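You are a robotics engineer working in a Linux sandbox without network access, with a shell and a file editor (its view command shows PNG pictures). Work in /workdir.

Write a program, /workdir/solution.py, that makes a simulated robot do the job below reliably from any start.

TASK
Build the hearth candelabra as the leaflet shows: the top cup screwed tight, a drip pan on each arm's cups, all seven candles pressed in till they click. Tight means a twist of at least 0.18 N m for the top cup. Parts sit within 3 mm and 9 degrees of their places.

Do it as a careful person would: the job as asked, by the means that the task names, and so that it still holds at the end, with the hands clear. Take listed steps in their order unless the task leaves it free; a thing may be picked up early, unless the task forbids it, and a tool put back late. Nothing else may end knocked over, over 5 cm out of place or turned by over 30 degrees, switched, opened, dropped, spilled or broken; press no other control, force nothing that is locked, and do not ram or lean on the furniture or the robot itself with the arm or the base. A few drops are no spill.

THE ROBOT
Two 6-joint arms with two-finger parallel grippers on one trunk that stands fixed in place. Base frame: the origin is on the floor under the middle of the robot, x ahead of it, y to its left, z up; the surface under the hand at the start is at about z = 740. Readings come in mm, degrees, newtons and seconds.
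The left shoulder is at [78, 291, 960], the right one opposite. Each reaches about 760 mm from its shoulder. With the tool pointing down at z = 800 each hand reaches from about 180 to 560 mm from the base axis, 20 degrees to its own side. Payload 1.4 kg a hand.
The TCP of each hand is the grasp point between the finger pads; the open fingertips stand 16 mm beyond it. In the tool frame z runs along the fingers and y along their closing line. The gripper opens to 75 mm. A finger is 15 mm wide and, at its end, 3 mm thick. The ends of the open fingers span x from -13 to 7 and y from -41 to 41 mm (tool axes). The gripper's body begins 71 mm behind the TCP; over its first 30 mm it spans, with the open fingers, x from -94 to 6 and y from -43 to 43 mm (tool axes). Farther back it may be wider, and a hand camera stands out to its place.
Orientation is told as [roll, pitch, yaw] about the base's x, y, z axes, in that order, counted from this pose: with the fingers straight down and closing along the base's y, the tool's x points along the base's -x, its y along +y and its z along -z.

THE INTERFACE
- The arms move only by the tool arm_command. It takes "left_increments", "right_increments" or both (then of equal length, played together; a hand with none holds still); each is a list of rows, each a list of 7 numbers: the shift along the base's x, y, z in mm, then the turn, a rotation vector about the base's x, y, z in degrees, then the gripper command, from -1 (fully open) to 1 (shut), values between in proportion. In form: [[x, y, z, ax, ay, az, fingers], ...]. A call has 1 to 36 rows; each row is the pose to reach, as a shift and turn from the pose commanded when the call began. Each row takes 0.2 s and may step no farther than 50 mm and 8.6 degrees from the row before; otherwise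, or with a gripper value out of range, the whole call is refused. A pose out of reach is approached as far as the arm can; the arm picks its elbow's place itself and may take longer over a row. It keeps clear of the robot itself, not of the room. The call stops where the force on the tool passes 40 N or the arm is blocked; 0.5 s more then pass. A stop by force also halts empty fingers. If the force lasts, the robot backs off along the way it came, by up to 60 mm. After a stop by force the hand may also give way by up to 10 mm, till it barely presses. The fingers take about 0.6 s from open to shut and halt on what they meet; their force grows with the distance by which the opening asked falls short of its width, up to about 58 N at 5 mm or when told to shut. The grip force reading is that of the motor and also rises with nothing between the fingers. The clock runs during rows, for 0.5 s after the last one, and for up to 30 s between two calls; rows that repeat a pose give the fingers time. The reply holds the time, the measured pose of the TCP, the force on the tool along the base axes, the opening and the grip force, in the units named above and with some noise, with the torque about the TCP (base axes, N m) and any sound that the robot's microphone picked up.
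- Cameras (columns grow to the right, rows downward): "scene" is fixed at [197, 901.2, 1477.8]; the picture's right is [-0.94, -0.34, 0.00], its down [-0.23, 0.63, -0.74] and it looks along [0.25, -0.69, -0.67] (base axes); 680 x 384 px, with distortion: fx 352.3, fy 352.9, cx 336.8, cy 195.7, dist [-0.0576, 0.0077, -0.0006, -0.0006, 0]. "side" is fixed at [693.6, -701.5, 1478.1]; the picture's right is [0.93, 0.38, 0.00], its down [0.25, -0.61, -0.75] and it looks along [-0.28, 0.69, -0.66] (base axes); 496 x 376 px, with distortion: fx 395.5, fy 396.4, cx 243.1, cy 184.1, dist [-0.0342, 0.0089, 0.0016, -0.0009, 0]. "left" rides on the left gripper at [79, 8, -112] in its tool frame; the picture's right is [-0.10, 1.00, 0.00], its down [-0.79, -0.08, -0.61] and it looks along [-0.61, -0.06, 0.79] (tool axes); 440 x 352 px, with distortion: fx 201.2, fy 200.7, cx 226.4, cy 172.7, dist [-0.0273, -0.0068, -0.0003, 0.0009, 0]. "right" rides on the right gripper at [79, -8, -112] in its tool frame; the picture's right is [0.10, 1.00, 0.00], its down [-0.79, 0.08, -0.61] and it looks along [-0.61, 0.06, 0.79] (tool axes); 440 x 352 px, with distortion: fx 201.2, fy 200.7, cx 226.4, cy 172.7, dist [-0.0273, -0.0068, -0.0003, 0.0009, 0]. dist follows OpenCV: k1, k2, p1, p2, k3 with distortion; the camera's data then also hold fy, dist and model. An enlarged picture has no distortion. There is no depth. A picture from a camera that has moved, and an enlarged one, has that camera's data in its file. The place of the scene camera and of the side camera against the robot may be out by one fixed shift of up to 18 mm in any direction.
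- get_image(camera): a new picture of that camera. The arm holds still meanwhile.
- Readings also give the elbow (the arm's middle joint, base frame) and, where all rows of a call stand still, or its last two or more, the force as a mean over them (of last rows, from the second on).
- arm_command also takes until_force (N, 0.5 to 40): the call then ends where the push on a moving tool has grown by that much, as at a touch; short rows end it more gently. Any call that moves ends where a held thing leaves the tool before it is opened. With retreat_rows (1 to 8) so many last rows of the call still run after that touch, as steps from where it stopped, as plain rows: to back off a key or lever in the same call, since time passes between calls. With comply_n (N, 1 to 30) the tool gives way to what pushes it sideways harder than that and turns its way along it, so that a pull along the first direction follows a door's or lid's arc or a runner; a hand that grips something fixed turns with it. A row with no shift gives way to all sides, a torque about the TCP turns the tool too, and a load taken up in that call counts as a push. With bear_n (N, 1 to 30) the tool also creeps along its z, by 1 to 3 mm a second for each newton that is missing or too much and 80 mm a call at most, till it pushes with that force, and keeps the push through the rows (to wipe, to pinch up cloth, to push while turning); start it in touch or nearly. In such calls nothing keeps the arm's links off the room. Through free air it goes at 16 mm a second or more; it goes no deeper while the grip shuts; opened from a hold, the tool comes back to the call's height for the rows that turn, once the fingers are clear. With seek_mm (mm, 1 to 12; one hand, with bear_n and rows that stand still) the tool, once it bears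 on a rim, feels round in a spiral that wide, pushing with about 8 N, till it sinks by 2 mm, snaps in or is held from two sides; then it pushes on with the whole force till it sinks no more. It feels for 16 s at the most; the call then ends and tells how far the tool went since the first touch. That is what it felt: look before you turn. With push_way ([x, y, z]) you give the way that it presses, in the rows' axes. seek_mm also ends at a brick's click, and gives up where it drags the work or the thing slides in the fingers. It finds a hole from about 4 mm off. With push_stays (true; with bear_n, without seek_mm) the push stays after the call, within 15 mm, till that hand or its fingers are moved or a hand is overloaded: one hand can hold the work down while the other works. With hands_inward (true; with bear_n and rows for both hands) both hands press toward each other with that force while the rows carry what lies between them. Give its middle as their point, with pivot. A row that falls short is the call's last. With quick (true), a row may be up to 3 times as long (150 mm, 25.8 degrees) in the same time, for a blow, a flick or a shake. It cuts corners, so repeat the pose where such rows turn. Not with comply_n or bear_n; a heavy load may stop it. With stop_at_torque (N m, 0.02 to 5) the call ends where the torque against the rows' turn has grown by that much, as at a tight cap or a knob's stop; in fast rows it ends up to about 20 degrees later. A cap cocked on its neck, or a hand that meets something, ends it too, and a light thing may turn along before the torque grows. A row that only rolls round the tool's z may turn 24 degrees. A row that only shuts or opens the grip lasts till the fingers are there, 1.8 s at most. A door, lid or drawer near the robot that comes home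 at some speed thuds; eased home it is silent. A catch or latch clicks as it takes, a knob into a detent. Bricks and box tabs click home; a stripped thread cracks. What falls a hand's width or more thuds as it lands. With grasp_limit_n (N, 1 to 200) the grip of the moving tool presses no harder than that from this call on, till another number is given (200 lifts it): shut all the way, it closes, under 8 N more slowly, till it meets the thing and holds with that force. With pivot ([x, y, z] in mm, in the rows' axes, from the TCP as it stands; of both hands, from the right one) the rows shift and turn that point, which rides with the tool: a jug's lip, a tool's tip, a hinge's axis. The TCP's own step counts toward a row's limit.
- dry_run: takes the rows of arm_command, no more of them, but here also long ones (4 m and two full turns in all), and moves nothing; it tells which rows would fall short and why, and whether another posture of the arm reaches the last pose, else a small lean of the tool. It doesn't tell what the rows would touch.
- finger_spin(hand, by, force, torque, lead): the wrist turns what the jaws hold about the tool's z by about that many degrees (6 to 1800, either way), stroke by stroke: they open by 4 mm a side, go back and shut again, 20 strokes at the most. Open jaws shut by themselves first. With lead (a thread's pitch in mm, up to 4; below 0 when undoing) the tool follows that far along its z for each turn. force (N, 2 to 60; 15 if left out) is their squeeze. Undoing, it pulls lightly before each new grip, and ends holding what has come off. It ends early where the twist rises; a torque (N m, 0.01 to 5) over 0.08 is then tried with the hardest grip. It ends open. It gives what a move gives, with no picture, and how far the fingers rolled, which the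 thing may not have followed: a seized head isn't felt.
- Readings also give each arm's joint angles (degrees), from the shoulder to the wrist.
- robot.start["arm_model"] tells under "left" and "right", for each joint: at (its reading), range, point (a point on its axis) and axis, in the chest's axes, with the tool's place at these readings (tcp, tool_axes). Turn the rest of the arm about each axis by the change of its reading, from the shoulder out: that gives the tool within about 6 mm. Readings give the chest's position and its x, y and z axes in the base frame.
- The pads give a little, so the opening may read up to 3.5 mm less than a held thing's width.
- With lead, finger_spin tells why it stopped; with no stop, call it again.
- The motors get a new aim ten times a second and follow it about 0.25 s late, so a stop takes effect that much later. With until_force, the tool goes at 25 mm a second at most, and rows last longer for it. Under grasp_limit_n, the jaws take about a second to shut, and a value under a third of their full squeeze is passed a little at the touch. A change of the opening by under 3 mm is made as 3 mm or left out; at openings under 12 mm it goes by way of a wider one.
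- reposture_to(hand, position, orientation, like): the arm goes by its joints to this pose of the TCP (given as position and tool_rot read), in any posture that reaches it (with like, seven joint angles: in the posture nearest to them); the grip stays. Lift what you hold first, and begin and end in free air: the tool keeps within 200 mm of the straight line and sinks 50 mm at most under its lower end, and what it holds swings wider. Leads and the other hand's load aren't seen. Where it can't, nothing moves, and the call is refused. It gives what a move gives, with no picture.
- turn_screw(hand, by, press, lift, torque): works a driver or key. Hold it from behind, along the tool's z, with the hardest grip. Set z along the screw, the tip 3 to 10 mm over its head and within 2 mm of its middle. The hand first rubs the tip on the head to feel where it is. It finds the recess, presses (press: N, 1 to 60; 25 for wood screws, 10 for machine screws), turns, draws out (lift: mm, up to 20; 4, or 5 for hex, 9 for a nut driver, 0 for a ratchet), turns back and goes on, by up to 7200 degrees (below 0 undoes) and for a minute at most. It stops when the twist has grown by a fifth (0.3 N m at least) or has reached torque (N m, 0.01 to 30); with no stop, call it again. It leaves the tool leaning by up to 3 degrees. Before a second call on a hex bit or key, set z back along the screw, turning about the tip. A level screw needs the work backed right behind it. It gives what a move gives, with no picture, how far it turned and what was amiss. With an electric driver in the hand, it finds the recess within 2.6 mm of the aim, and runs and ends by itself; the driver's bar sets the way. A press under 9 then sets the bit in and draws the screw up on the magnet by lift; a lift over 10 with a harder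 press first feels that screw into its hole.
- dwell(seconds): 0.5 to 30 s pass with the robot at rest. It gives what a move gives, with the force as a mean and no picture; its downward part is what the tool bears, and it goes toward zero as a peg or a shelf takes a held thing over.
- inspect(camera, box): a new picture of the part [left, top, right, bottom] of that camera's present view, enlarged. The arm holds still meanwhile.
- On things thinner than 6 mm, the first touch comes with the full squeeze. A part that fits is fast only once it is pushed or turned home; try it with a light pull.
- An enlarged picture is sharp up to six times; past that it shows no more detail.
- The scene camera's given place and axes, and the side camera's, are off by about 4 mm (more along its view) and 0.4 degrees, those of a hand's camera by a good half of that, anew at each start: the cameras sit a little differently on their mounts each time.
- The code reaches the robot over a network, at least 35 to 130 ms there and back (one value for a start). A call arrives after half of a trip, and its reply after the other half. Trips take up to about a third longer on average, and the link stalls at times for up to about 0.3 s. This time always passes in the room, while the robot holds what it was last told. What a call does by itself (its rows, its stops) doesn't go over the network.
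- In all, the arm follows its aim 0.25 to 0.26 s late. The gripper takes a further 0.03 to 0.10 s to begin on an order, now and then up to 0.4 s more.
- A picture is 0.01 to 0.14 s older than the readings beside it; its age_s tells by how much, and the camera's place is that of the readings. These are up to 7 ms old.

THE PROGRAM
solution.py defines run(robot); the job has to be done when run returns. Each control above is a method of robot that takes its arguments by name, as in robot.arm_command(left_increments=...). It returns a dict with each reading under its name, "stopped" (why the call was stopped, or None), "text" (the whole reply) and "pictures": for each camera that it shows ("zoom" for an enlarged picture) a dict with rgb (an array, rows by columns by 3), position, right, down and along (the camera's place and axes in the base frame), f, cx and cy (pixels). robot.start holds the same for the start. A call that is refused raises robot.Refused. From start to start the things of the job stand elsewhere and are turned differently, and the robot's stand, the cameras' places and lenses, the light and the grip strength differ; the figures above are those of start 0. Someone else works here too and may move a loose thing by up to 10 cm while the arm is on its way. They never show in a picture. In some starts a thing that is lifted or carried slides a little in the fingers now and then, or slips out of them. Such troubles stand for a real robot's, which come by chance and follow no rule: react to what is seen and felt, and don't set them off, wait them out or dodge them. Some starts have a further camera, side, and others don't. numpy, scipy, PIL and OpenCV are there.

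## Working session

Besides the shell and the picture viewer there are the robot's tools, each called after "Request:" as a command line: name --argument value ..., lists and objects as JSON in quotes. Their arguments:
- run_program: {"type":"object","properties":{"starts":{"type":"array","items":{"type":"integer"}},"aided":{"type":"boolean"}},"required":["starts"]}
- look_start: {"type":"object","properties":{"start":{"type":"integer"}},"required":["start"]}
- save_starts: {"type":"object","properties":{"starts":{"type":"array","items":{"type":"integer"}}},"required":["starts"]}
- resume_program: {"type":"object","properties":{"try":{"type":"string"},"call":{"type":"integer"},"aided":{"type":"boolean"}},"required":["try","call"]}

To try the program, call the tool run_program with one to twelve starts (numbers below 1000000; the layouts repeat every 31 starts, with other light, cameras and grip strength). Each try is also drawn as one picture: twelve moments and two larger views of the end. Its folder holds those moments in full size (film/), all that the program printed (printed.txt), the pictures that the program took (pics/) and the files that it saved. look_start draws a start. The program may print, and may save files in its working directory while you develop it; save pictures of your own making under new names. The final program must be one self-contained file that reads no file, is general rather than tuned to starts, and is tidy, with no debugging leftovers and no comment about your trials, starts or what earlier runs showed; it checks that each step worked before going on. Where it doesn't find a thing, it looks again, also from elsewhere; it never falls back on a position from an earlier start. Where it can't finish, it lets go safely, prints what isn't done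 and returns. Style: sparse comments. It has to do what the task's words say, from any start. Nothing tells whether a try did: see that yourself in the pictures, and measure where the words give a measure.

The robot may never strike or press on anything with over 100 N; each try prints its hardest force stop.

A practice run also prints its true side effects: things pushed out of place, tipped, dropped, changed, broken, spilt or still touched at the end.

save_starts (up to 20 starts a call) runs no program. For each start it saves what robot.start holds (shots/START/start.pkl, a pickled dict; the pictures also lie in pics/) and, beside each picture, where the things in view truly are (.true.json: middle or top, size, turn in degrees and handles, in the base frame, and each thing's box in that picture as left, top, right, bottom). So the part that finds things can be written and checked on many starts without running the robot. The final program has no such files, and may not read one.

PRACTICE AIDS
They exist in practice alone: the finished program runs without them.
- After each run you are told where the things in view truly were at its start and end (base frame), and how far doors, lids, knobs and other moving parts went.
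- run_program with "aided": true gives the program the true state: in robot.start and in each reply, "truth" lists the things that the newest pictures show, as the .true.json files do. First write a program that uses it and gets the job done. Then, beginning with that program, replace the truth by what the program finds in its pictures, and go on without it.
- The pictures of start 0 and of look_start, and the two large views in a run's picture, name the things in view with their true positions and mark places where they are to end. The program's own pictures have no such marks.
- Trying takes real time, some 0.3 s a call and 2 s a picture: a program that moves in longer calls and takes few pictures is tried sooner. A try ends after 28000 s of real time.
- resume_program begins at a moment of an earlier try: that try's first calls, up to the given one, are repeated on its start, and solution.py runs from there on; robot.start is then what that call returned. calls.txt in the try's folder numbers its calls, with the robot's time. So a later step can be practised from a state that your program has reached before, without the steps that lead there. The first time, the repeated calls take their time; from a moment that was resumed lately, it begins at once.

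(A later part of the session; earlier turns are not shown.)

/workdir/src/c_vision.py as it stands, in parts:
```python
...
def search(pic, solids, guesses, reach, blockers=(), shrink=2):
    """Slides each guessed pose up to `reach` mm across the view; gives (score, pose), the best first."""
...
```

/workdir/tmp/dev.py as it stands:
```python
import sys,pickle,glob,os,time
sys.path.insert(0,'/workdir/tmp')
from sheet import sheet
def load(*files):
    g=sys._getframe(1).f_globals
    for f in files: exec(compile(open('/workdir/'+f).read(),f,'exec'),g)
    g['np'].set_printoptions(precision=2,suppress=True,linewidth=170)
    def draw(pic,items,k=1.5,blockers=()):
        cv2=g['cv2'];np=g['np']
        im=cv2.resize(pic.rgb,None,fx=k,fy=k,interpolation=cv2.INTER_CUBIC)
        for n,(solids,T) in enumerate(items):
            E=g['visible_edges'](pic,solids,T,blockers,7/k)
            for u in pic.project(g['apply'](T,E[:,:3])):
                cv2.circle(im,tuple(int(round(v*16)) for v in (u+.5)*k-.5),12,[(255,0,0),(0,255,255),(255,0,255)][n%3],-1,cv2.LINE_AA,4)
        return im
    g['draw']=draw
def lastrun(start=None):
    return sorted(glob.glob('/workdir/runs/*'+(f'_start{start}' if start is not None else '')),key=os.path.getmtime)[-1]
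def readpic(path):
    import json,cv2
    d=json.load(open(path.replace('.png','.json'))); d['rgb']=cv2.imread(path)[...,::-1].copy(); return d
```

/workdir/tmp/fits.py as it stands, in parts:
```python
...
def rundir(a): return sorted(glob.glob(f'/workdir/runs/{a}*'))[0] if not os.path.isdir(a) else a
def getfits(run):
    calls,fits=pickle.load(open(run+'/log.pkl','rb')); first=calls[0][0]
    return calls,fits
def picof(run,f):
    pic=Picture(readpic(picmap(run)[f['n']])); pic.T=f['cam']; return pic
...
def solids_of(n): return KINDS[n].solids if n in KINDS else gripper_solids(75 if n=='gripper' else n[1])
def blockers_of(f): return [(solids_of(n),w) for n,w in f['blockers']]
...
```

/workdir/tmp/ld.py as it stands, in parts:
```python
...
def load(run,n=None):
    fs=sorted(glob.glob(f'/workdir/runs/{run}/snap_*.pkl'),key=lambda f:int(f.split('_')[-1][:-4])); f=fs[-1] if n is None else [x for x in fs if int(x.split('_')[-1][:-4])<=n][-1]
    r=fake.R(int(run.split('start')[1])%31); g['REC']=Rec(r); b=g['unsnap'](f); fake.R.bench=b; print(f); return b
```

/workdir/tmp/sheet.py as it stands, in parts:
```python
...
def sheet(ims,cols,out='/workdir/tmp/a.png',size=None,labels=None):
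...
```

```bash
cd /workdir && echo == 66; sed -n 712,737p runs/028_start66/notes.txt | cut -c1-170; echo == 68; sed -n 744,768p runs/028_start68/notes.txt | cut -c1-170
```

```text
== 66
[571 1163s]   fit drip pan sup 0.25 n 968 d [-0.1  0.2 -1.4  4.2 -3.3 -0.1] sd [1.3 0.9 1.5 1.6 2.  2. ]
[572 1163s]   fit drip pan sup 0.48 n 737 d [  1.    0.7   3.5  14.2 -15.9  -0.2] sd [5.9 4.2 7.2 6.8 8.7 4.5]
[573 1163s]   fit long arm sup 0.87 n 757 d [-1.2 -0.  -0.4 -0.1  0.3  0.3] sd [1.  1.1 1.2 0.3 0.2 0.3]
[573 1163s]   aim [ -4.23  -3.07 -14.2    0.34   0.12  -0.25] [1.28 0.96 1.57 1.61 1.96 1.97]
[575 1172s]     settle r [387. 101. 869.] err [ -3.6  -3.9 -14.4   0.2   0.1  -0.1] F [2. 1. 7.]
[576 1173s]     slide r [387. 101. 853.] err [-3.1 -5.9  7.9  0.1 -0.1 -0.3] F [-3. -4. -1.]
[577 1177s]     settle r [387. 101. 853.] err [-9.4 -9.2  0.5 -1.1  1.7  0. ] F [-2.  0. 11.]
[577 1177s]   stage 30.00 [121.69   3.84  30.43]
[578 1179s]     slide r [387. 101. 837.] err [-7.9 -8.3 19.3 -0.7  1.3 -0. ] F [0. 0. 3.]
[579 1183s]     settle r [387. 101. 837.] err [-8.1 -7.6 17.9 -0.7  1.2 -0. ] F [ 0.  2. 11.]
[579 1183s]   stage 14.00 [123.84   3.57  31.84]
[580 1184s]     slide r [388. 101. 877.] err [ -8.8  -8.1 -21.   -0.6   1.1  -0. ] F [-0.  2.  3.]
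[580 1184s] TROUBLE the drip pan can't be put down as it is held
[581 1186s]     slide r [379.  93. 896.] err [  7.1   6.8 -28.9   2.1  -1.8   0.2] F [ 0. -0.  0.]
[582 1186s]   fit drip pan sup 0.28 n 1024 d [ 0.1  0.1 -0.1  5.9 -8.  -0.2] sd [1.4 1.  1.7 1.8 2.1 2. ]
[583 1186s]   fit drip pan sup 0.46 n 750 d [  0.7   0.4   3.7  14.7 -14.3  -0.3] sd [5.9 4.3 7.2 6.9 8.7 4.5]
[586 1198s]     resync r
[586 1198s]     travel r [ 361. -240.  790.] err [ 2.3 -3.4  0.7 -0.7 -0.3 -0.4] F [ 0.  1. -1.]
[587 1198s]   fit drip pan sup 0.26 n 1017 d [ 0.2  0.1 -0.1  2.1 -9.8  0.1] sd [1.8 0.6 1.8 1.4 2.6 2.1]
[588 1198s]   fit drip pan sup 0.55 n 743 d [  1.1   0.3   3.2   6.7 -29.    0.6] sd [ 7.2  1.5  7.2  4.6 10.2  4.5]
[589 1202s]     slide r [ 366. -239.  768.] err [ 2.4 -2.8 43.5 -2.4 -0.2 -1.3] F [-4.  2. 18.]
[589 1202s] TROUBLE something is in the hand's way
[590 1204s]     slide r [ 368. -241.  852.] err [ 3.1 -0.6 -2.6 -0.3 -0.4  0. ] F [ 1.  0. -0.]
[591 1204s]   fit drip pan sup 0.89 n 933 d [ 0.1  0.1  0.7 -0.4 -3.8  0.2] sd [0.7 0.3 0.8 0.8 1.6 4.3]
[591 1204s] TROUBLE there is no place for the drip pan
[592 1207s]     slide r [ 371. -242.  889.] err [ 3.   0.4 -2.3 -0.1 -0.1  0. ] F [ 2.  0. -1.]
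== 68
[597 1221s] SNAP 597 
[597 1221s] FIT drip pan on the short arm [ 204.88 -405.75  745.  ] right -0.43 0.11
[599 1229s]     resync r
[599 1229s]     travel r [ 206. -406.  799.] err [-1.7  1.8  0.5  0.1 -0.1  0. ] F [ 0.  1. -1.]
[600 1229s]   fit drip pan sup 0.44 n 861 d [-0.6 -0.3  0.5  0.1  0.3 -0. ] sd [ 3.   2.7  0.7  0.3  0.3 19.7]
[601 1229s]   fit drip pan sup 0.44 n 559 d [-0.6 -0.3  0.4 -0.  -0.1  0. ] sd [12.4 12.3  4.1  8.   8.  22.1]
[601 1229s] TROUBLE the drip pan isn't where it was
[602 1230s]     fingers r 68.00 w 68.40
[603 1233s]     slide r [ 204. -405.  840.] err [ 1.5 -1.1  1.4 -0.5 -0.7  0. ] F [ 0.  0. -0.]
[604 1233s]   seed brass [ 206.48 -405.53  755.  ] 1319.98
[605 1233s]     match drip pan 1 0.616002 0.70 0.80 0.81
[605 1233s]     match drip pan -1 0.5943383 0.47 0.78 0.80
[605 1233s]     match short arm 1 0.39863157 0.28 0.49 0.46
[605 1233s]     match long arm 1 0.39500454 0.29 0.46 0.43
[605 1233s]     match sleeve 0 0.36954784 0.37 0.43 0.48
[605 1233s]   found drip pan True [ 203.91 -406.12  745.01]
[605 1233s] FIT drip pan on the short arm [ 203.91 -406.12  745.01] right -0.44 0.11
[607 1237s]     resync r
[607 1237s]     travel r [ 205. -406.  799.] err [-1.8  1.7 -0.2  0.2  0.2 -0.5] F [-1.  1. -1.]
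[608 1237s]   fit drip pan sup 0.38 n 870 d [ 0.6  0.2  0.2  0.1  0.3 -0. ] sd [2.8 2.5 0.7 0.3 0.3 3.1]
[609 1237s]   fit drip pan sup 0.38 n 559 d [ 0.6  0.2  0.1 -0.1 -0.1  0. ] sd [12.3 12.3  4.1  8.   8.  10.5]
[609 1237s] TROUBLE the drip pan isn't where it was
[610 1239s]     fingers r 68.00 w 68.40
[611 1241s]     slide r [ 203. -405.  839.] err [ 1.8 -1.5  0.7 -0.3 -0.4 -0.2] F [ 1.  0. -1.]
[612 1243s]     fingers r 75 w 74.60
```

```bash
cd /workdir && echo == 70; sed -n 700,742p runs/028_start70/notes.txt | cut -c1-170; echo == 77;  sed -n 708,722p runs/028_start77/notes.txt | cut -c1-170
```

```text
== 70
[579 1217s]     slide r [243. 118. 877.] err [ -0.8  27.3 -71.5   8.2  -1.3   0.3] F [-1.  2. -1.]
[581 1225s]     settle r [243. 118. 869.] err [  1.7  25.1 -63.7   7.5  -1.9   0.5] F [-2.  2. -2.]
[582 1225s]   fit drip pan sup 0.10 n 196 d [-3.3 -2.8 -3.1 -0.1 -0.8 -0.1] sd [0.4 1.2 1.2 1.8 1.1 5.3]
[583 1225s]   fit drip pan sup 0.16 n 566 d [ -1.1 -17.   28.6 -26.6  -0.2  -0.9] sd [ 0.7  7.2  7.1 10.2  4.2  6.6]
[584 1225s]   fit long arm sup 0.84 n 1495 d [-0.4 -1.7  0.5 -0.  -0.3  0.5] sd [1.  1.1 1.3 0.3 0.3 0.3]
[584 1225s]   aim [  2.79  29.42 -64.05   7.83  -1.92   0.2 ] [0.4  1.21 1.26 1.78 1.17 5.28]
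[585 1228s]     slide r [242. 117. 877.] err [  3.3  31.4 -68.4   8.7  -2.1   0.2] F [-2. -2. -2.]
[587 1236s]     settle r [242. 117. 869.] err [  2.5  24.5 -65.1   7.2  -1.8   0.6] F [-0.  5. -1.]
[588 1236s]   fit drip pan sup 0.11 n 209 d [-3.3 -2.  -3.6 -1.7 -1.4 -0.2] sd [0.4 1.4 1.4 2.  1.2 5.3]
[589 1236s]   fit drip pan sup 0.16 n 632 d [ -0.6 -18.   35.2 -33.8  -1.1  -1.1] sd [ 0.8  7.2  7.1 10.2  4.2  6.6]
[590 1236s]   fit long arm sup 0.85 n 1508 d [-0.6 -2.2  0.8 -0.1 -0.2  0.6] sd [0.8 1.1 1.3 0.3 0.3 0.3]
[590 1236s]   aim [  3.76  29.17 -65.64   7.6   -1.82   0.37] [0.43 1.38 1.42 2.04 1.26 5.31]
[591 1238s]     slide r [242. 117. 877.] err [  2.6  27.  -74.7   7.6  -1.7   0.3] F [-0.  1. -0.]
[593 1246s]     settle r [242. 117. 869.] err [  3.2  21.4 -73.3   6.3  -1.8   0.5] F [-2. -2. -6.]
[594 1246s]   fit drip pan sup 0.15 n 248 d [-1.3 -2.5 -0.1  2.3 -1.2 -0.1] sd [0.4 1.5 1.5 2.3 1.3 5.3]
[595 1246s]   fit drip pan sup 0.16 n 404 d [ -0.8  -6.1  35.3 -23.4  -1.7  -0.8] sd [ 0.8  7.2  7.2 10.3  4.2  6.7]
[596 1246s]   fit long arm sup 0.84 n 1563 d [-0.4 -2.   1.   0.  -0.2  0.6] sd [0.9 1.1 1.2 0.3 0.3 0.3]
[596 1246s]   aim [  4.28  25.72 -74.02   6.73  -1.83   0.27] [0.46 1.53 1.57 2.27 1.32 5.34]
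[597 1249s]     slide r [242. 116. 877.] err [  3.9  25.5 -81.    7.1  -1.8   0.2] F [-1. -1.  0.]
[599 1257s]     settle r [242. 116. 869.] err [  1.   -1.3 -78.5   0.8  -0.4   0.2] F [-0.  1. -3.]
[600 1259s]     slide r [242. 116. 853.] err [  0.9  -1.6 -62.8   0.5  -0.3   0.2] F [-1. -4. -6.]
[600 1259s]   stage 30.00 [-133.19   -0.04  -32.85]
[601 1261s]     slide r [242. 116. 837.] err [  1.2  -1.4 -47.2   0.5  -0.3   0.2] F [-2. -6. -2.]
[601 1261s]   stage 14.00 [-133.21    0.22  -33.18]
[603 1264s] SOUND ['heard: thud']
[603 1264s]     fingers r 68.00 w 68.20
[604 1265s]     slide r [240. 109. 872.] err [  2.1   4.3 -80.8   1.1  -0.6   0. ] F [1. 2. 1.]
[605 1265s]   fit drip pan sup 0.20 n 575 d [ 4.4  4.7  1.8 -1.9 -2.6  0. ] sd [1.3 1.3 1.5 1.3 1.2 2. ]
[606 1265s]   fit drip pan sup 0.24 n 296 d [ 1.   2.7 -6.7 -5.4  0.4  0. ] sd [ 1.7  1.7 15.1  3.3  3.2  4.5]
[608 1273s]     resync r
[608 1273s]     travel r [227. 107. 958.] err [ 2.8 -2.6 -3.2 -0.9 -0.2  0.2] F [ 2.  1. -0.]
[609 1273s]   fit drip pan sup 0.13 n 657 d [-1.5  1.7 -2.4 -2.6  3.8 -0. ] sd [2.  2.2 1.6 1.3 1.2 2. ]
[610 1273s]   fit drip pan sup 0.20 n 355 d [ 5.7 -3.4 -3.1 -4.4  6.2 -0. ] sd [ 2.2  2.4 15.1  3.3  3.2  4.5]
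[612 1277s]     resync r
[612 1277s]     travel r [235.  99. 958.] err [ 0.5 -0.2 -3.  -0.5 -0.1 -0.4] F [1. 2. 0.]
[613 1277s]   fit drip pan sup 0.13 n 668 d [-7.6  3.4 -2.   0.8  1.9 -0. ] sd [2.  2.1 1.7 1.3 1.2 2. ]
[614 1277s]   fit drip pan sup 0.20 n 379 d [ 5.3  1.7 -4.  -1.4 -1.4  0. ] sd [ 2.3  2.4 15.1  3.3  3.2  4.5]
[616 1281s]     resync r
[616 1281s]     travel r [246.  99. 958.] err [-0.1 -0.8  3.6  0.  -0.6 -0.5] F [-1. -1. -0.]
[617 1281s]   fit drip pan sup 0.15 n 658 d [-0.  -1.1 -3.9 -2.2 -2.2  0. ] sd [2.2 2.2 1.6 1.3 1.2 2. ]
[618 1281s]   fit drip pan sup 0.21 n 334 d [  0.9   7.7 -11.   -3.2  -9.5   0. ] sd [ 2.4  2.4 15.1  3.3  3.2  4.5]
[618 1281s] TROUBLE the drip pan on the long arm isn't on the candelabra
[619 1283s]     fingers r 75 w 75.00
== 77
[575 1192s] SNAP 575 
[575 1192s] FIT drip pan on the short arm [ 334.51 -225.55  745.  ] right -0.36 0.11
[577 1200s]     resync r
[577 1200s]     travel r [ 333. -226.  799.] err [-1.8 -0.5 -0.3 -0.2  0.  -0.3] F [ 0.  0. -0.]
[578 1200s]   fit drip pan sup 0.77 n 888 d [ 2.2 -1.9 -0.4 -0.2 -0.  -0. ] sd [ 3.1  2.6  1.1  0.3  0.4 19.6]
[579 1202s]     slide r [ 335. -227.  791.] err [ 2.2  1.3 -0.1  0.  -0.4 -0. ] F [0. 0. 1.]
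[580 1204s]     slide r [ 335. -227.  759.] err [-1.  -0.3 -0.  -0.1 -0.   0.1] F [-1.  1. -1.]
[581 1206s]     fingers r 0 w 49.80
[582 1209s]     slide r [ 334. -228.  799.] err [ 1.9  0.3  0.9  0.1 -0.3 -0. ] F [ 1.  0. -0.]
[583 1209s]   fit drip pan sup 0.73 n 994 d [0.3 0.2 0.1 0.  0.1 0. ] sd [2.  0.7 2.1 1.6 3.  1.5]
[584 1215s] STOP arm_command stopped in row 22 (right hand): the held thing left the tool; the commanded pose is now the measured one
[584 1215s] SOUND ['heard: thud']
[584 1215s] TROUBLE the drip pan slipped out of the fingers
[585 1216s] SOUND ['heard: thud, thud']
[585 1216s]     fingers r 75 w 75.00
```

```bash
cd /workdir && n=$(grep -n "FIT drip pan" runs/028_start66/notes.txt | tail -1 | cut -d: -f1); sed -n "$n,$((n+26))p" runs/028_start66/notes.txt | cut -c1-150; n=$(grep -n "FIT drip pan" runs/028_start70/notes.txt | head -2| tail -1 | cut -d: -f1); grep -n "FIT drip pan" runs/028_start70/notes.txt | head -3; sed -n "$n,$((n+22))p" runs/028_start70/notes.txt | cut -c1-150
```

```text
[531 1083s] FIT drip pan on the long arm [ 355.03 -339.62  745.  ] right -0.50 0.25
[533 1090s]     resync r
[533 1090s]     travel r [ 353. -340.  800.] err [-2.8  0.6 -0.6 -0.1  0.5 -0.4] F [ 1.  1. -0.]
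[534 1090s]   fit drip pan sup 0.78 n 911 d [ 0.8 -0.5 -0.8  0.1 -0.1 -0. ] sd [3.1 2.5 1.  0.3 0.4 8.9]
[535 1092s]     slide r [ 354. -340.  791.] err [-3.5  0.6 -1.2 -0.1  0.5 -0.3] F [ 0.  0. -2.]
[536 1096s]     settle r [ 354. -340.  791.] err [-2.   0.4 -1.8  0.   0.4 -0.3] F [-1.  0.  0.]
[537 1098s]     slide r [ 354. -340.  759.] err [-2.5  0.1  0.2  0.   0.2 -0.3] F [-3.  0. -0.]
[538 1102s]     settle r [ 354. -340.  759.] err [ 1.5  0.4  0.6  0.1 -0.2 -0.1] F [ 1. -0. -0.]
[539 1104s]     fingers r 0 w 50.50
[540 1107s]     slide r [ 355. -340.  800.] err [ 4.5 -0.6  1.8 -0.  -0.7 -0. ] F [ 1.  1. -0.]
[541 1107s]   fit drip pan sup 0.75 n 1064 d [ 0.   0.1 -0.4 -0.  -0.  -0. ] sd [2.  0.5 2.  1.5 3.  1.5]
[544 1118s]     resync r
[544 1118s]     travel r [387.  98. 878.] err [ 2.4  3.6  4.9  1.4 -0.6 -0.3] F [-3. -4. -2.]
[545 1118s]   fit drip pan sup 0.73 n 1178 d [-0.  0. -0. -0.  0.  0.] sd [0.6 0.5 0.7 0.8 0.9 1.6]
[546 1118s]   fit long arm sup 0.77 n 923 d [-0.3  1.3  1.1  0.1 -0.3  0.2] sd [2.6 2.1 1.8 0.4 0.4 0.9]
[546 1118s]   aim [ 3.04  2.9  11.82  1.25 -0.34 -0.46] [0.39 0.33 0.53 0.31 0.33 1.61]
[547 1122s]     settle r [386.  99. 870.] err [ 1.4  1.7  3.7  0.7 -0.4 -0. ] F [ 0. -1. -1.]
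[548 1122s]   fit drip pan sup 0.76 n 1158 d [ 0.1  0.1  0.1  3.7 -4.2 -0. ] sd [0.6 0.5 0.7 0.7 0.9 1.7]
[549 1122s]   fit long arm sup 0.85 n 818 d [0.1 1.1 0.4 0.1 0.4 0. ] sd [1.2 1.2 0.9 0.3 0.3 0.3]
[549 1122s]   aim [ 1.84  1.33  3.39  3.87 -4.42  0.2 ] [0.35 0.29 0.46 0.32 0.33 1.62]
[550 1127s]     settle r [387. 100. 870.] err [ -1.8  -2.9 -14.8  -0.3  -0.2   0.1] F [1. 1. 7.]
[551 1127s]   fit drip pan sup 0.23 n 963 d [-0.1 -0.  -2.   1.7 -2.4  0. ] sd [0.6 0.5 0.7 0.7 0.9 1.7]
[552 1127s]   fit drip pan sup 0.46 n 741 d [  1.    0.7   3.5  13.9 -15.6   0.1] sd [5.8 4.1 7.  6.7 8.5 4.3]
[553 1127s]   fit long arm sup 0.88 n 761 d [ 2.  -0.2 -0.4 -0.3  0.3  0.4] sd [1.3 1.4 1.6 0.3 0.3 0.2]
[553 1127s]   aim [ -3.63  -2.74 -14.62  -0.17  -0.2    0.06] [0.65 0.5  0.83 0.77 0.92 1.7 ]
[555 1136s]     settle r [387. 100. 869.] err [ -3.7  -3.3 -14.6  -0.1   0.   -0.1] F [ 4.  4. 10.]
[556 1136s]   fit drip pan sup 0.25 n 1013 d [-0.1 -0.  -1.2  2.9 -4.1 -0. ] sd [0.8 0.6 1.  1.  1.2 1.8]
649:[534 1131s] FIT drip pan on the long arm [ 367.7  -162.02  744.99] right -0.30 0.03
816:[717 1455s] FIT drip pan on the long arm [ 360.9  -254.34  745.  ] right -0.31 0.00
935:[857 1725s] FIT drip pan on the long arm [ 351.99 -360.83  745.  ] right -0.25 0.00
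[717 1455s] FIT drip pan on the long arm [ 360.9  -254.34  745.  ] right -0.31 0.00
[719 1461s]     resync l
[719 1461s]     travel l [250. 520. 990.] err [ 1.3  0.2  0.5  0.2 -0.4  0.2] F [-0. -0. -0.]
[721 1467s]     resync r
[721 1467s]     travel r [ 361. -254.  799.] err [-0.9 -0.2  0.2  0.2 -0.1  0.2] F [-1. -0. -0.]
[722 1467s]   fit drip pan sup 0.82 n 870 d [ 0.1  0.2  0.1 -0.1  0.  -0. ] sd [ 3.   2.6  1.   0.3  0.4 19. ]
[723 1469s]     slide r [ 361. -254.  791.] err [-1.6 -0.9 -1.3  0.2  0.1  0.2] F [ 0. -0. -0.]
[724 1472s]     slide r [ 361. -254.  759.] err [-0.2 -0.2  0.4  0.2 -0.2  0.3] F [0. 0. 0.]
[725 1474s]     fingers r 0 w 50.70
[726 1476s]     slide r [ 361. -254.  799.] err [ 1.1  0.2  1.   0.  -0.1  0. ] F [ 0.  1. -0.]
[727 1476s]   fit drip pan sup 0.81 n 949 d [ 0.3  0.2 -0.  -0.1 -0.  -0. ] sd [2.  0.6 2.1 1.6 3.  1.5]
[730 1488s]     resync r
[730 1488s]     travel r [242. 114. 877.] err [ 1.8  2.4  7.7  0.9 -1.1 -0.6] F [-1.  0. -0.]
[731 1488s]   fit drip pan sup 0.81 n 1035 d [ 0. -0.  0. -0.  0. -0.] sd [0.7 0.2 0.8 0.6 1.  1.6]
[732 1488s]   fit long arm sup 0.74 n 471 d [-0.1 -0.2 -0.7  0.4 -0.7  0.5] sd [2.2 2.3 1.5 0.4 0.4 0.9]
[732 1488s]   aim [ 2.28  3.15 15.98  0.67 -0.87 -1.11] [0.42 0.21 0.66 0.34 0.39 1.61]
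[733 1492s]     settle r [241. 113. 869.] err [-0.3  0.6 -0.1  0.2 -0.  -0.2] F [ 1.  0. -0.]
[734 1492s]   fit drip pan sup 0.82 n 1036 d [ 0.  0.  0. -0.  0. -0.] sd [0.7 0.2 0.8 0.6 1.  1.7]
[735 1492s]   fit long arm sup 0.76 n 540 d [ 0.7  0.6  0.3  0.2 -0.3 -0.1] sd [0.9 1.3 1.1 0.3 0.3 0.3]
[735 1492s]   aim [-0.91  0.17 -0.41  0.01  0.18 -0.16] [0.35 0.16 0.57 0.31 0.35 1.68]
[736 1497s]     settle r [241. 113. 869.] err [ 0.6  1.   1.9  0.2 -0.2 -0.1] F [-0. -0.  0.]
[737 1497s]   fit drip pan sup 0.82 n 1036 d [-0. -0. -0. -0. -0. -0.] sd [0.7 0.2 0.8 0.6 1.  1.7]
[738 1497s]   fit long arm sup 0.74 n 536 d [-0.3 -0.2 -0.3  0.  -0.2 -0. ] sd [0.7 0.6 0.8 0.2 0.3 0.2]
```

```bash
cd /workdir && sed -n 649,692p runs/028_start70/notes.txt | cut -c1-150; cd tmp; OMP_NUM_THREADS=1 python3 - <<'E'
from fits import *
ims=[];lab=[]
for run,ns in (('028_start66',(545,548,551,591)),('028_start68',(600,605)),('028_start70',(543,546,550,553,557,563))):
    run=rundir(run); calls,fits=getfits(run)
    for n in ns:
        f=next((f for f in fits if f['n']>=n and f['name']=='drip pan'),None)
        ims.append(draw(picof(run,f),[(solids_of(f['name']),f['T'])],.85,blockers_of(f))); lab.append('%s %d %.2f'%(run[-2:],f['n'],f['support']))
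sheet(ims,4,labels=lab)
E
```

```text
[534 1131s] FIT drip pan on the long arm [ 367.7  -162.02  744.99] right -0.30 0.03
[536 1140s]     resync l
[536 1140s]     travel l [250. 520. 990.] err [-0.  -0.5 -0.3  0.   0.   0.2] F [ 1.  1. -1.]
[538 1147s]     resync r
[538 1147s]     travel r [ 367. -162.  799.] err [-0.8  0.4 -1.   0.4  0.1  0.4] F [-2.  0. -1.]
[539 1147s]   fit drip pan sup 0.77 n 830 d [ 1.8  0.1 -0.4 -0.  -0.1  0. ] sd [ 3.9  3.1  1.3  0.3  0.4 19.7]
[540 1148s]     slide r [ 368. -162.  791.] err [ 2.8  2.   1.3  0.4 -0.2  0.3] F [ 1.  0. -0.]
[541 1153s]     settle r [ 368. -162.  791.] err [ 0.6 -0.2  1.1 -0.  -0.  -0. ] F [1. 1. 0.]
[542 1156s]     slide r [ 368. -162.  759.] err [-0.  -0.4 -0.8  0.1 -0.3  0.1] F [-1. -1. -1.]
[543 1157s]     fingers r 0 w 50.10
[544 1160s]     slide r [ 368. -162.  798.] err [ 1.1  0.2 -0.3  0.1 -0.1 -0.1] F [ 0.  0. -1.]
[545 1160s]   fit drip pan sup 0.81 n 949 d [ 0.6 -0.  -0.3 -0.1 -0.  -0. ] sd [2.  0.7 2.1 1.6 3.  1.5]
[548 1171s]     resync r
[548 1171s]     travel r [241. 115. 876.] err [ 3.1  4.   9.9  1.5 -1.2 -0.7] F [-0.  2.  1.]
[549 1171s]   fit drip pan sup 0.82 n 1043 d [-0.  0. -0.  0. -0.  0.] sd [0.2 0.7 0.8 1.  0.6 1.6]
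[550 1171s]   fit long arm sup 0.87 n 564 d [ 0.1  0.8  1.7 -0.   0.3 -0.3] sd [4.1 3.6 2.6 0.7 0.7 1.5]
[550 1171s]   aim [ 3.22  3.61 16.35  1.54 -1.48 -0.4 ] [0.24 0.46 0.65 0.37 0.36 1.61]
[551 1176s]     settle r [241. 115. 868.] err [-0.2 -0.2  1.7  0.1  0.  -0.2] F [-0. -1. -0.]
[552 1176s]   fit drip pan sup 0.83 n 1043 d [-0.  0. -0.  0. -0.  0.] sd [0.2 0.7 0.7 1.  0.6 1.7]
[553 1176s]   fit long arm sup 0.82 n 582 d [ 1.  -0.2  0.3 -0.6 -0.  -0.3] sd [1.  1.2 1.2 0.3 0.3 0.3]
[553 1176s]   aim [-1.2  -0.06  1.39  0.22  0.08 -0.02] [0.16 0.39 0.54 0.34 0.32 1.68]
[554 1180s]     settle r [242. 116. 868.] err [-1.  -0.5 -0.2 -0.1 -0.  -0. ] F [ 0.  0. -1.]
[555 1180s]   fit drip pan sup 0.83 n 1043 d [ 0.  0. -0.  0.  0. -0.] sd [0.2 0.7 0.7 1.  0.6 1.7]
[556 1180s]   fit long arm sup 0.80 n 587 d [-0.3 -0.2  0.2 -0.4 -0.  -0.1] sd [0.7 0.7 1.  0.3 0.3 0.2]
[556 1180s]   aim [-0.77 -0.37 -0.39  0.03 -0.05 -0.02] [0.15 0.37 0.51 0.33 0.3  1.75]
[557 1185s]     slide r [242. 116. 852.] err [ 1.   3.1  8.4  1.  -0.4 -0. ] F [1. 1. 4.]
[558 1189s]     settle r [242. 116. 852.] err [ 0.6  3.1  8.7  1.4 -0.6  0.1] F [ 0. -2.  0.]
[558 1189s]   stage 30.00 [-136.94    3.07   38.74]
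[559 1191s]     slide r [242. 116. 876.] err [ 0.3  1.1  2.3  0.3 -0.1 -0. ] F [-2. -2. -1.]
[561 1194s]     resync r
[561 1194s]     travel r [242. 116. 876.] err [ 0.2  1.1  1.   0.2 -0.1 -0. ] F [-2. -3. -1.]
[562 1194s]   fit drip pan sup 0.47 n 1042 d [-0.1 -0.3 -0.1 -6.1  1.1  0. ] sd [0.2 0.7 0.7 1.  0.6 1.8]
[563 1194s]   fit drip pan sup 0.81 n 734 d [-0.  -0.2  0.  -7.4  1.6  0. ] sd [ 0.7  7.1  7.  10.   4.1  4.4]
[564 1194s]   fit long arm sup 0.81 n 531 d [ 0.  -0.4  0.2 -0.5  0.1 -0. ] sd [1.7 2.2 1.5 0.4 0.3 0.8]
[564 1194s]   aim [ 0.03  0.67  8.86 -7.07  1.47 -0.19] [0.2  0.45 0.62 0.39 0.65 4.34]
[565 1199s]     settle r [242. 114. 868.] err [ 0.9  0.1  0.9 -0.  -0.1 -0. ] F [ 0.  0. -1.]
[566 1199s]   fit drip pan sup 0.26 n 1126 d [ 0.5  2.   2.   1.4 -1.1 -0. ] sd [0.2 0.8 0.8 1.  0.6 4.4]
[567 1199s]   fit drip pan sup 0.91 n 748 d [ 0.  -0.1  0.1 19.8 -5.5 -0. ] sd [ 0.7  7.1  7.  10.   4.1  5.9]
[568 1199s]   fit long arm sup 0.81 n 659 d [ 0.   0.8  0.4 -0.  -0.1 -0.2] sd [1.3 1.8 1.5 0.4 0.3 0.3]
[568 1199s]   aim [ 1.36  0.98  0.56 19.98 -4.35 -3.08] [0.22 0.48 0.54 0.61 1.79 4.94]
[569 1204s]     settle r [243. 119. 868.] err [ -3.6  22.5 -62.5   7.7  -0.4   0.3] F [-2.  0. -4.]
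[570 1204s]   fit drip pan sup 0.18 n 188 d [ 3.1  1.6  1.5 -0.2  0.2  0. ] sd [0.3 0.7 0.8 1.1 0.9 5.2]
[571 1204s]   fit drip pan sup 0.22 n 245 d [-1.5 -6.1 10.2 -0.1 -2.9 -0.4] sd [ 0.7  7.1  7.  10.   4.1  6.6]
[572 1204s]   fit long arm sup 0.86 n 1600 d [ 0.7 -4.5  1.4 -0.2 -0.3  0.2] sd [1.4 1.5 1.6 0.4 0.3 0.3]
```

View /workdir/tmp/a.png

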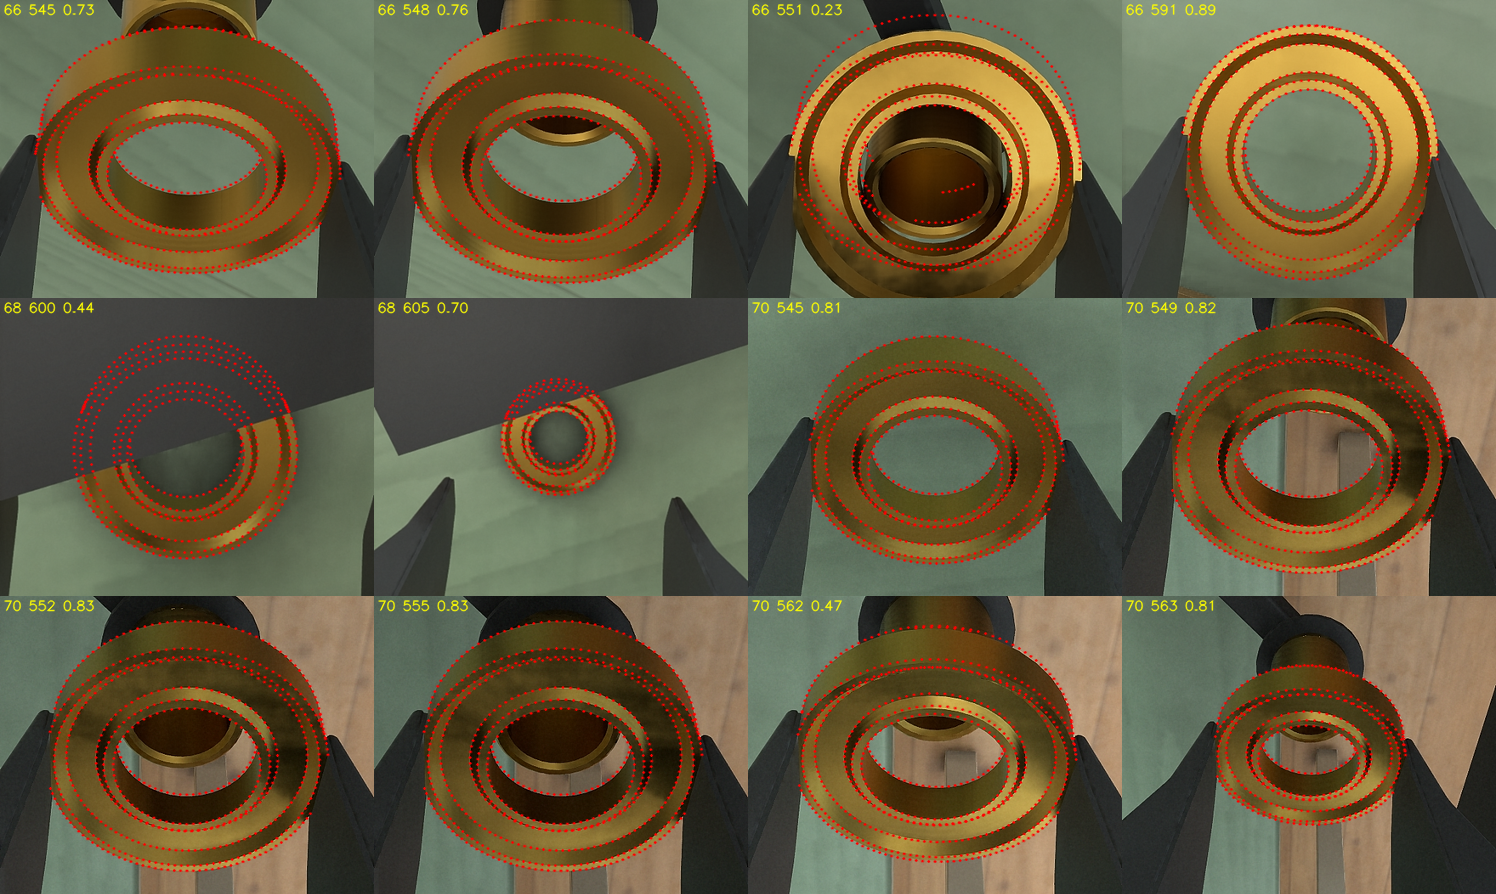

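```bash
cd /workdir && python3 - <<'E'
import re,glob,collections,numpy as np
def vecs(l): return [np.array(v.split(),float) for v in re.findall(r'\[([-\d\. ]+)\]',l.split('] ',1)[1])]
rows=[]
for f in sorted(glob.glob('runs/02[78]*/notes.txt')):
    L=open(f).read().split('\n'); cur=None; out=[]
    for i,l in enumerate(L):
        m=re.search(r'\] FIT (.*?) \[',l)
        if m: cur=m[1].split(' on ')[0]; aims=0
        if '  aim' in l: aims+=1; last=vecs(l)[0]
        if cur=='drip pan' and 'stage 30' in l:
            st='settle' in L[i-1]; sl=L[i-1-st]; e=vecs(sl)[1]; ok=True
            h=re.search(r'stage 30.00 (.*)',l)[1]; h=float(h.strip('[]').split()[-1])
            out.append('%d:%.1f/%.1f%s%s'%(aims,np.hypot(*last[:2]),np.hypot(*e[:2]),'S' if st else '', '!' if h>37 else '')); rows.append((np.hypot(*e[:2]),st,h>37,e[2]))
    print(f[5:16],' '.join(out))
R=np.array(rows); print(len(R),'settle',R[:,1].mean(),'fail',R[:,2].mean(), 'err',np.percentile(R[:,0],[25,50,75,90]))
# swings at hover
n=0;bad=0
for f in sorted(glob.glob('runs/02[78]*/notes.txt')):
    L=open(f).read().split('\n')
    for i,l in enumerate(L):
        if 'fit drip pan' in l and 'settle' in L[i-1]:
            n+=1; d=vecs(l)[0]
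            if np.linalg.norm(d[3:])>1: bad+=1; print(f[5:16],l[:90])
print(n,bad)
E
```

```text
027_start62 3:0.9/0.6 2:0.9/0.1 4:0.6/0.6 3:0.9/0.8 2:0.8/0.7 2:0.7/1.5
027_start65 2:0.7/1.0 2:0.5/0.3 3:0.4/1.1 5:0.7/0.8 3:0.9/0.7 2:0.2/1.0
027_start67 4:0.6/0.3 2:0.8/2.6S 3:0.3/1.1 2:0.2/1.1 2:0.5/0.6 4:0.3/1.1
027_start69 2:0.5/0.7 2:0.9/0.1 5:0.9/0.1 2:0.4/2.4S 2:0.5/1.4 2:0.2/0.6
027_start72 
027_start73 3:0.5/1.3 2:0.1/1.2 3:0.9/1.1 2:0.4/0.3 2:0.1/0.4 3:0.8/1.2
027_start75 
027_start78 3:0.3/0.6 3:0.6/1.1S 2:0.3/0.9 4:0.8/1.1 3:0.6/0.5 4:0.6/0.4
027_start79 4:0.6/1.5 5:0.6/0.7 2:0.6/1.0 3:1.0/0.8 3:0.9/1.4 4:0.2/1.8S
027_start88 2:0.4/1.3 4:0.8/1.1 7:0.9/1.1 4:0.5/0.5 4:1.1/1.1 4:0.7/1.2
027_start89 3:0.3/1.3 4:0.6/1.0 3:0.6/1.1 3:0.8/0.4 3:0.2/0.8 2:0.9/0.6
027_start90 
028_start66 2:0.7/1.3 7:5.2/6.7S
028_start68 4:0.4/0.9 4:0.7/1.1S 4:0.6/0.4 4:0.6/0.4
028_start69 2:0.7/1.5 2:0.7/0.7 5:0.2/0.3 2:0.7/0.8 3:0.3/1.3 7:1.0/1.5
028_start70 3:0.9/3.3S! 10:26.1/1.8 7:1.7/1.0 3:0.6/0.9 2:0.6/0.5 2:0.5/1.1 5:0.9/0.8
028_start71 2:0.3/0.8 3:0.7/0.8 2:0.2/0.5 3:0.9/0.8 7:1.0/0.4S 2:0.3/1.3
028_start72 2:0.6/0.1 5:0.2/0.9 2:0.8/1.1 2:0.3/1.1 3:0.5/0.3 4:0.2/0.9
028_start73 2:0.2/0.5 2:0.7/0.6 4:0.7/0.6 2:0.1/0.3 2:0.6/0.3 4:0.8/0.9
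028_start75 2:0.8/0.5 3:0.9/0.8 5:1.0/0.9 4:0.7/0.7 3:0.6/0.9 2:0.7/3.9S! 4:0.2/1.2
028_start76 5:0.5/0.3 3:0.9/0.9 4:0.3/0.5 3:0.6/0.9 2:0.7/0.4 2:0.8/0.2
028_start77 3:0.5/0.4 4:1.0/0.9 2:0.5/1.4 4:0.5/0.6 4:0.6/1.1
028_start80 4:0.4/1.5 2:0.8/1.0 2:0.9/0.8 2:0.5/1.0 3:0.7/1.5 4:0.8/0.9
028_start90 3:1.0/0.3 5:1.2/0.5 4:0.8/1.7 3:0.5/0.6 4:0.9/0.9 7:1.4/1.5
121 settle 0.0743801652892562 fail 0.01652892561983471 err [0.56568542 0.85440037 1.14017543 1.5132746 ]
027_start65 [546 1084s]   fit drip pan sup 0.84 n 960 d [ 0.   0.   0.   1.1  0.5 -0. ] sd [0.4 0.6 0.
027_start88 [667 1345s]   fit drip pan sup 0.79 n 1150 d [-0.2 -0.  -0.1 -0.2 -1.8  0. ] sd [0.8 0.2 0
028_start66 [548 1122s]   fit drip pan sup 0.76 n 1158 d [ 0.1  0.1  0.1  3.7 -4.2 -0. ] sd [0.6 0.5 0
028_start66 [551 1127s]   fit drip pan sup 0.23 n 963 d [-0.1 -0.  -2.   1.7 -2.4  0. ] sd [0.6 0.5 0.
028_start66 [556 1136s]   fit drip pan sup 0.25 n 1013 d [-0.1 -0.  -1.2  2.9 -4.1 -0. ] sd [0.8 0.6 1
028_start66 [561 1145s]   fit drip pan sup 0.26 n 1013 d [-0.  -0.  -1.2  2.7 -4.5 -0. ] sd [1.  0.7 1
028_start66 [566 1154s]   fit drip pan sup 0.27 n 995 d [-0.  -0.  -1.1  2.9 -4.5 -0. ] sd [1.1 0.8 1.
028_start66 [571 1163s]   fit drip pan sup 0.25 n 968 d [-0.1  0.2 -1.4  4.2 -3.3 -0.1] sd [1.3 0.9 1.
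028_start68 [527 1078s]   fit drip pan sup 0.72 n 1124 d [ 0.1  0.1 -0.1  0.8 -0.9 -0. ] sd [0.6 0.5 0
028_start70 [566 1199s]   fit drip pan sup 0.26 n 1126 d [ 0.5  2.   2.   1.4 -1.1 -0. ] sd [0.2 0.8 0
028_start70 [588 1236s]   fit drip pan sup 0.11 n 209 d [-3.3 -2.  -3.6 -1.7 -1.4 -0.2] sd [0.4 1.4 1.
028_start70 [594 1246s]   fit drip pan sup 0.15 n 248 d [-1.3 -2.5 -0.1  2.3 -1.2 -0.1] sd [0.4 1.5 1.
028_start71 [598 1260s]   fit drip pan sup 0.76 n 1181 d [ 0.   0.   0.   2.1 -1.3 -0. ] sd [0.5 0.6 0
028_start71 [602 1269s]   fit drip pan sup 0.75 n 1187 d [ 0.1  0.1  0.   1.7 -1.  -0. ] sd [0.5 0.6 0
270 14
```

```bash
cd /workdir && python3 - <<'E'
import re,glob,pickle,numpy as np
for run in sorted(glob.glob('runs/02[678]*')):
    calls,_=pickle.load(open(run+'/log.pkl','rb')); C={c[0]:c for c in calls}
    L=open(run+'/notes.txt').read().split('\n')
    for i,l in enumerate(L):
        if 'slipped out' in l:
            n=int(l[1:].split()[0]); _,name,k,r=C[n]; side='left' if 'left_increments' in k else 'right'
            rows=k.get(side+'_increments',[]); 
            g=next(j for j in range(n-1,0,-1) if C[j][2].get('grasp_limit_n')==200)
            what=l.split('the ')[1].split(' slipped')[0]
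            nxt=next((x for x in L[i:] if 'found' in x or 'seated' in x),'')
            picks=sum(1 for j in range(1,n) if C[j][2].get('grasp_limit_n')==200)
            print(run[5:],n,what,'pick#',picks,'calls since',n-g,'dt %.1f'%(r['t']-C[g][3]['t']),(r['stopped'] or '')[:18],len(rows),'grip at',np.round(C[g][3][side+'_position']),'now',np.round(r[side+'_position']),r.get('heard') or '',nxt.split('] ',1)[-1][:50])
E
```

```text
027_start72 138 drip pan pick# 1 calls since 1 dt 1.9 stopped in row 6 ( 12 grip at [375.  -4. 764.] now [378.  -3. 789.]    found drip pan True [372.92  -8.   745.  ]
027_start73 203 long arm pick# 6 calls since 3 dt 4.7 stopped in row 4 ( 34 grip at [493. 377. 757.] now [524. 382. 884.]    found long arm True [479.6  381.66 760.  ]
027_start75 140 drip pan pick# 1 calls since 3 dt 8.2 stopped in row 18  36 grip at [262.  76. 765.] now [ 427. -213.  888.] thud   found drip pan True [ 421.57 -170.7   745.01]
027_start88 693 drip pan pick# 18 calls since 3 dt 4.9 stopped in row 5 ( 33 grip at [ 571. -342.  756.] now [ 613. -241.  843.]    found drip pan True [ 604.13 -311.85  745.  ]
027_start90 264 sleeve pick# 8 calls since 3 dt 5.4 stopped in row 8 ( 32 grip at [284. 336. 767.] now [302. 334. 861.]    found sleeve True [310.68 344.19 754.  ]
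027_start90 274 sleeve pick# 9 calls since 1 dt 2.3 stopped in row 9 ( 12 grip at [304. 340. 767.] now [305. 339. 805.]    found sleeve True [314.69 342.   754.  ]
028_start72 544 drip pan pick# 16 calls since 3 dt 5.0 stopped in row 5 ( 31 grip at [ 398. -340.  759.] now [ 402. -339.  846.]    found drip pan True [ 409.19 -337.95  745.  ]
028_start73 247 medium arm pick# 8 calls since 1 dt 2.4 stopped in row 9 ( 12 grip at [474. 314. 759.] now [480. 314. 805.]    found medium arm True [459.34 316.13 760.  ]
028_start75 713 drip pan pick# 19 calls since 3 dt 5.8 stopped in row 6 ( 34 grip at [ 599. -217.  760.] now [ 624. -215.  906.] thud   found drip pan True [ 626.26 -213.73  745.  ]
028_start77 484 drip pan pick# 14 calls since 1 dt 1.9 stopped in row 7 ( 12 grip at [ 358. -433.  760.] now [ 360. -434.  790.]    found drip pan True [ 363.46 -438.87  745.  ]
028_start77 584 drip pan pick# 18 calls since 3 dt 8.9 stopped in row 22  34 grip at [ 329. -227.  758.] now [282.  11. 976.] thud   seated drip pan on the short arm [ 0.17 -0.02  0
028_start80 510 foot pick# 6 calls since 1 dt 2.2 stopped in row 9 ( 13 grip at [538.  74. 859.] now [571.  59. 986.]    found short arm True [486.06 559.84 760.  ]
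028_start80 3460 drip pan pick# 20 calls since 3 dt 5.4 stopped in row 5 ( 35 grip at [ 285. -233.  760.] now [ 290. -232.  848.]    found drip pan True [ 291.67 -238.34  745.  ]
```

```bash
cd /workdir && grep -n "found\|TROUBLE\|MOVE\|SITES" runs/028_start80/notes.txt | cut -c1-130 | head -34; grep -n "fit candle" runs/028_start80/notes.txt | head -24 | cut -c1-110
```

```text
16:[9 10s]   found short arm True [488.88 562.75 760.  ]
23:[10 10s]   found sleeve True [431.13 434.16 754.  ]
56:[21 23s]   found long arm True [395.21 379.53 760.  ]
66:[23 23s]   found medium arm True [515.65 241.51 760.  ]
75:[27 34s]   found drip pan True [ 403.64 -169.3   745.  ]
82:[28 34s]   found drip pan True [280.68 -13.73 745.01]
89:[29 34s]   found drip pan True [372.59 -50.12 745.  ]
96:[30 34s]   found drip pan True [474.23 -76.39 744.99]
103:[31 34s]   found top cup True [327.79  85.29 755.7 ]
110:[32 34s]   found sleeve True [243.96 106.63 754.  ]
117:[33 34s]   found sleeve True [316.46 205.77 754.  ]
128:[39 50s]   found drip pan True [ 273.19 -114.47  745.  ]
149:[54 64s]   found rack True [ 594.03 -250.84  754.  ]
169:[69 71s]   found drip pan True [499.15 -85.42 745.  ]
187:[77 79s]   found foot True [553.59  49.04 826.32]
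247:[114 128s]   found medium arm True [518.52 239.41 759.99]
327:[205 236s] SITES [(5.1, array([320.,  20.]), 60), (5.2, array([335.,  40.]), 60), (5.2, array([320.,  40.]), 60)]
328:[205 236s] MOVE drip pan [276.62 -13.   745.02] to [ 400. -300.  740.] right -0.23 0.00
347:[226 291s] MOVE drip pan [367.76 -51.81 744.99] to [ 380. -420.  740.] right -0.23 0.00
366:[246 334s] MOVE top cup [325.3   83.59 755.7 ] to [300. 540. 740.] left -5.90 4.00
373:[252 347s] TROUBLE the top cup isn't where it was
383:[257 353s]   found top cup True [257.95  22.82 755.71]
618:[436 553s] SITES [(4.1, array([320.,  20.]), 60), (4.2, array([335.,  40.]), 60), (4.3, array([320.,  40.]), 60)]
619:[436 553s] MOVE sleeve [241.56 105.23 754.  ] to [320. 520. 740.] left -0.23 0.00
638:[455 602s] MOVE drip pan [ 265.64 -116.68  745.  ] to [ 300. -540.  740.] right -0.23 0.00
659:[477 654s] MOVE top cup [257.5   20.73 755.7 ] to [260. 600. 740.] left -4.12 1.78
681:[502 714s] MOVE foot [536.51  67.94 826.32] to [320.    20.   739.33] left -1.13 0.69
689:[510 735s] TROUBLE the foot slipped out of the fingers
709:[524 743s]   found short arm True [486.06 559.84 760.  ]
747:[551 773s]   found candle True [ 537.71 -168.25  788.02]
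781:[569 786s]   found foot True [533.33  66.21 826.33]
941:[701 937s] SITES [(2.6, array([320.,  20.]), 60), (2.8, array([335.,  40.]), 60), (2.8, array([320.,  40.]), 60)]
942:[701 937s] MOVE foot [534.51  67.06 826.34] to [320.    20.   739.33] left -1.13 0.69
1115:[850 1143s]   found candle True [ 519.72 -325.94  787.98]
141:[47 64s]   fit candle sup 0.38 n 144 d [ 0.5  2.   3.  -1.2  2.5 -0. ] sd [2.6 1.4 3.2 1.4 1.3 2.1]
142:[48 64s]   fit candle sup 0.26 n 140 d [-3.3  3.2  8.  -3.9  2.5 -0. ] sd [2.4 1.4 2.9 1.4 1.3 2.1]
143:[49 64s]   fit candle sup 0.06 n 118 d [-1.  -1.4  1.   0.6 -0.1  0. ] sd [2.6 1.4 3.3 1.4 1.3 2.1]
144:[50 64s]   fit candle sup 0.26 n 141 d [-6.4  4.3 10.7 -5.3  2.1 -0. ] sd [2.3 1.4 2.7 1.4 1.3 2.1]
145:[51 64s]   fit candle sup 0.22 n 124 d [-0.8  2.8  7.2 -3.8  3.5 -0. ] sd [2.4 1.4 2.9 1.4 1.3 2.1]
146:[52 64s]   fit candle sup 0.12 n 115 d [ 7.4 -4.9 -5.6  5.   2.4  0. ] sd [2.3 1.4 2.6 1.4 1.3 2.1]
147:[53 64s]   fit candle sup 0.22 n 128 d [-4.1  4.2  9.3 -4.1  2.5 -0. ] sd [2.3 1.4 2.7 1.4 1.3 2.1]
148:[54 64s]   fit candle sup 0.23 n 119 d [-6.7  4.5  3.1 -2.2 -2.4 -0. ] sd [2.3 1.5 2.6 1.4 1.3 2.1]
155:[61 71s]   fit candle sup 0.43 n 52 d [-10.6 -10.5  -1.5   0.   -0.   -0. ] sd [5.3 4.4 2.3 1.3 1.3 2.1]
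156:[62 71s]   fit candle sup 0.34 n 133 d [-19.7   6.2  -4.1  -1.   -2.3  -0. ] sd [5.2 4.4 2.6 1.3 1.3 2.1]
157:[63 71s]   fit candle sup 0.70 n 161 d [  5.  -17.7   5.6  -0.4  -0.6  -0. ] sd [5.4 4.5 2.1 1.3 1.3 2.1]
158:[64 71s]   fit candle sup 0.74 n 163 d [-1.7 -0.6  2.6  0.2 -0.3  0. ] sd [2.2 1.3 1.4 1.3 1.3 2.1]
159:[65 71s]   fit candle sup 0.00 n 0 d [0. 0. 0. 0. 0. 0.] sd [1.9 1.3 1.6 1.3 1.3 2.1]
160:[66 71s]   fit candle sup 0.01 n 47 d [-0.3 -0.1 -0.1  0.1 -0.2 -0. ] sd [2.2 1.3 1.8 1.3 1.3 2.1]
161:[67 71s]   fit candle sup 0.04 n 119 d [-0.9  2.8 -0.2 -2.2 -0.8 -0. ] sd [1.8 1.3 1.4 1.3 1.3 2.1]
162:[68 71s]   fit candle sup 0.12 n 142 d [-0.8  0.1 -0.4 -0.  -0.6  0. ] sd [1.7 1.3 1.3 1.3 1.3 2.1]
211:[93 106s]   fit candle sup 0.04 n 89 d [ 5.   9.8 -1.  -2.2  2.6 -0. ] sd [1.6 2.6 1.5 1.2 1.2 2.1]
212:[94 106s]   fit candle sup 0.12 n 87 d [-3.3 -5.6  1.3  0.9 -0.8  0. ] sd [1.7 2.5 1.4 1.2 1.2 2.1]
213:[95 106s]   fit candle sup 0.67 n 97 d [ 2.9  1.9  0.4  0.3  0.3 -0. ] sd [1.9 2.2 1.3 1.2 1.2 2.1]
214:[96 106s]   fit candle sup 0.19 n 94 d [-0.1  0.   0.4  0.1 -0.1  0. ] sd [1.3 1.8 1.2 1.2 1.2 2.1]
215:[97 106s]   fit candle sup 0.16 n 92 d [ 1.   0.7 -0.3 -0.4  0.4 -0. ] sd [1.5 1.8 1.1 1.2 1.2 2.1]
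216:[98 106s]   fit candle sup 0.11 n 66 d [-3.2 -1.2 -0.2  0.3 -1.6  0. ] sd [1.5 1.8 1.2 1.2 1.2 2.1]
260:[130 158s]   fit candle sup 0.13 n 161 d [-9.8 -3.1 -4.4  0.5 -0.8 -0. ] sd [3.1 3.  2.3 1.2 1.3 2.1]
261:[131 158s]   fit candle sup 0.11 n 116 d [-9.6  8.5 -5.4 -0.8 -0.9 -0. ] sd [3.1 3.2 2.5 1.2 1.3 2.1]
```

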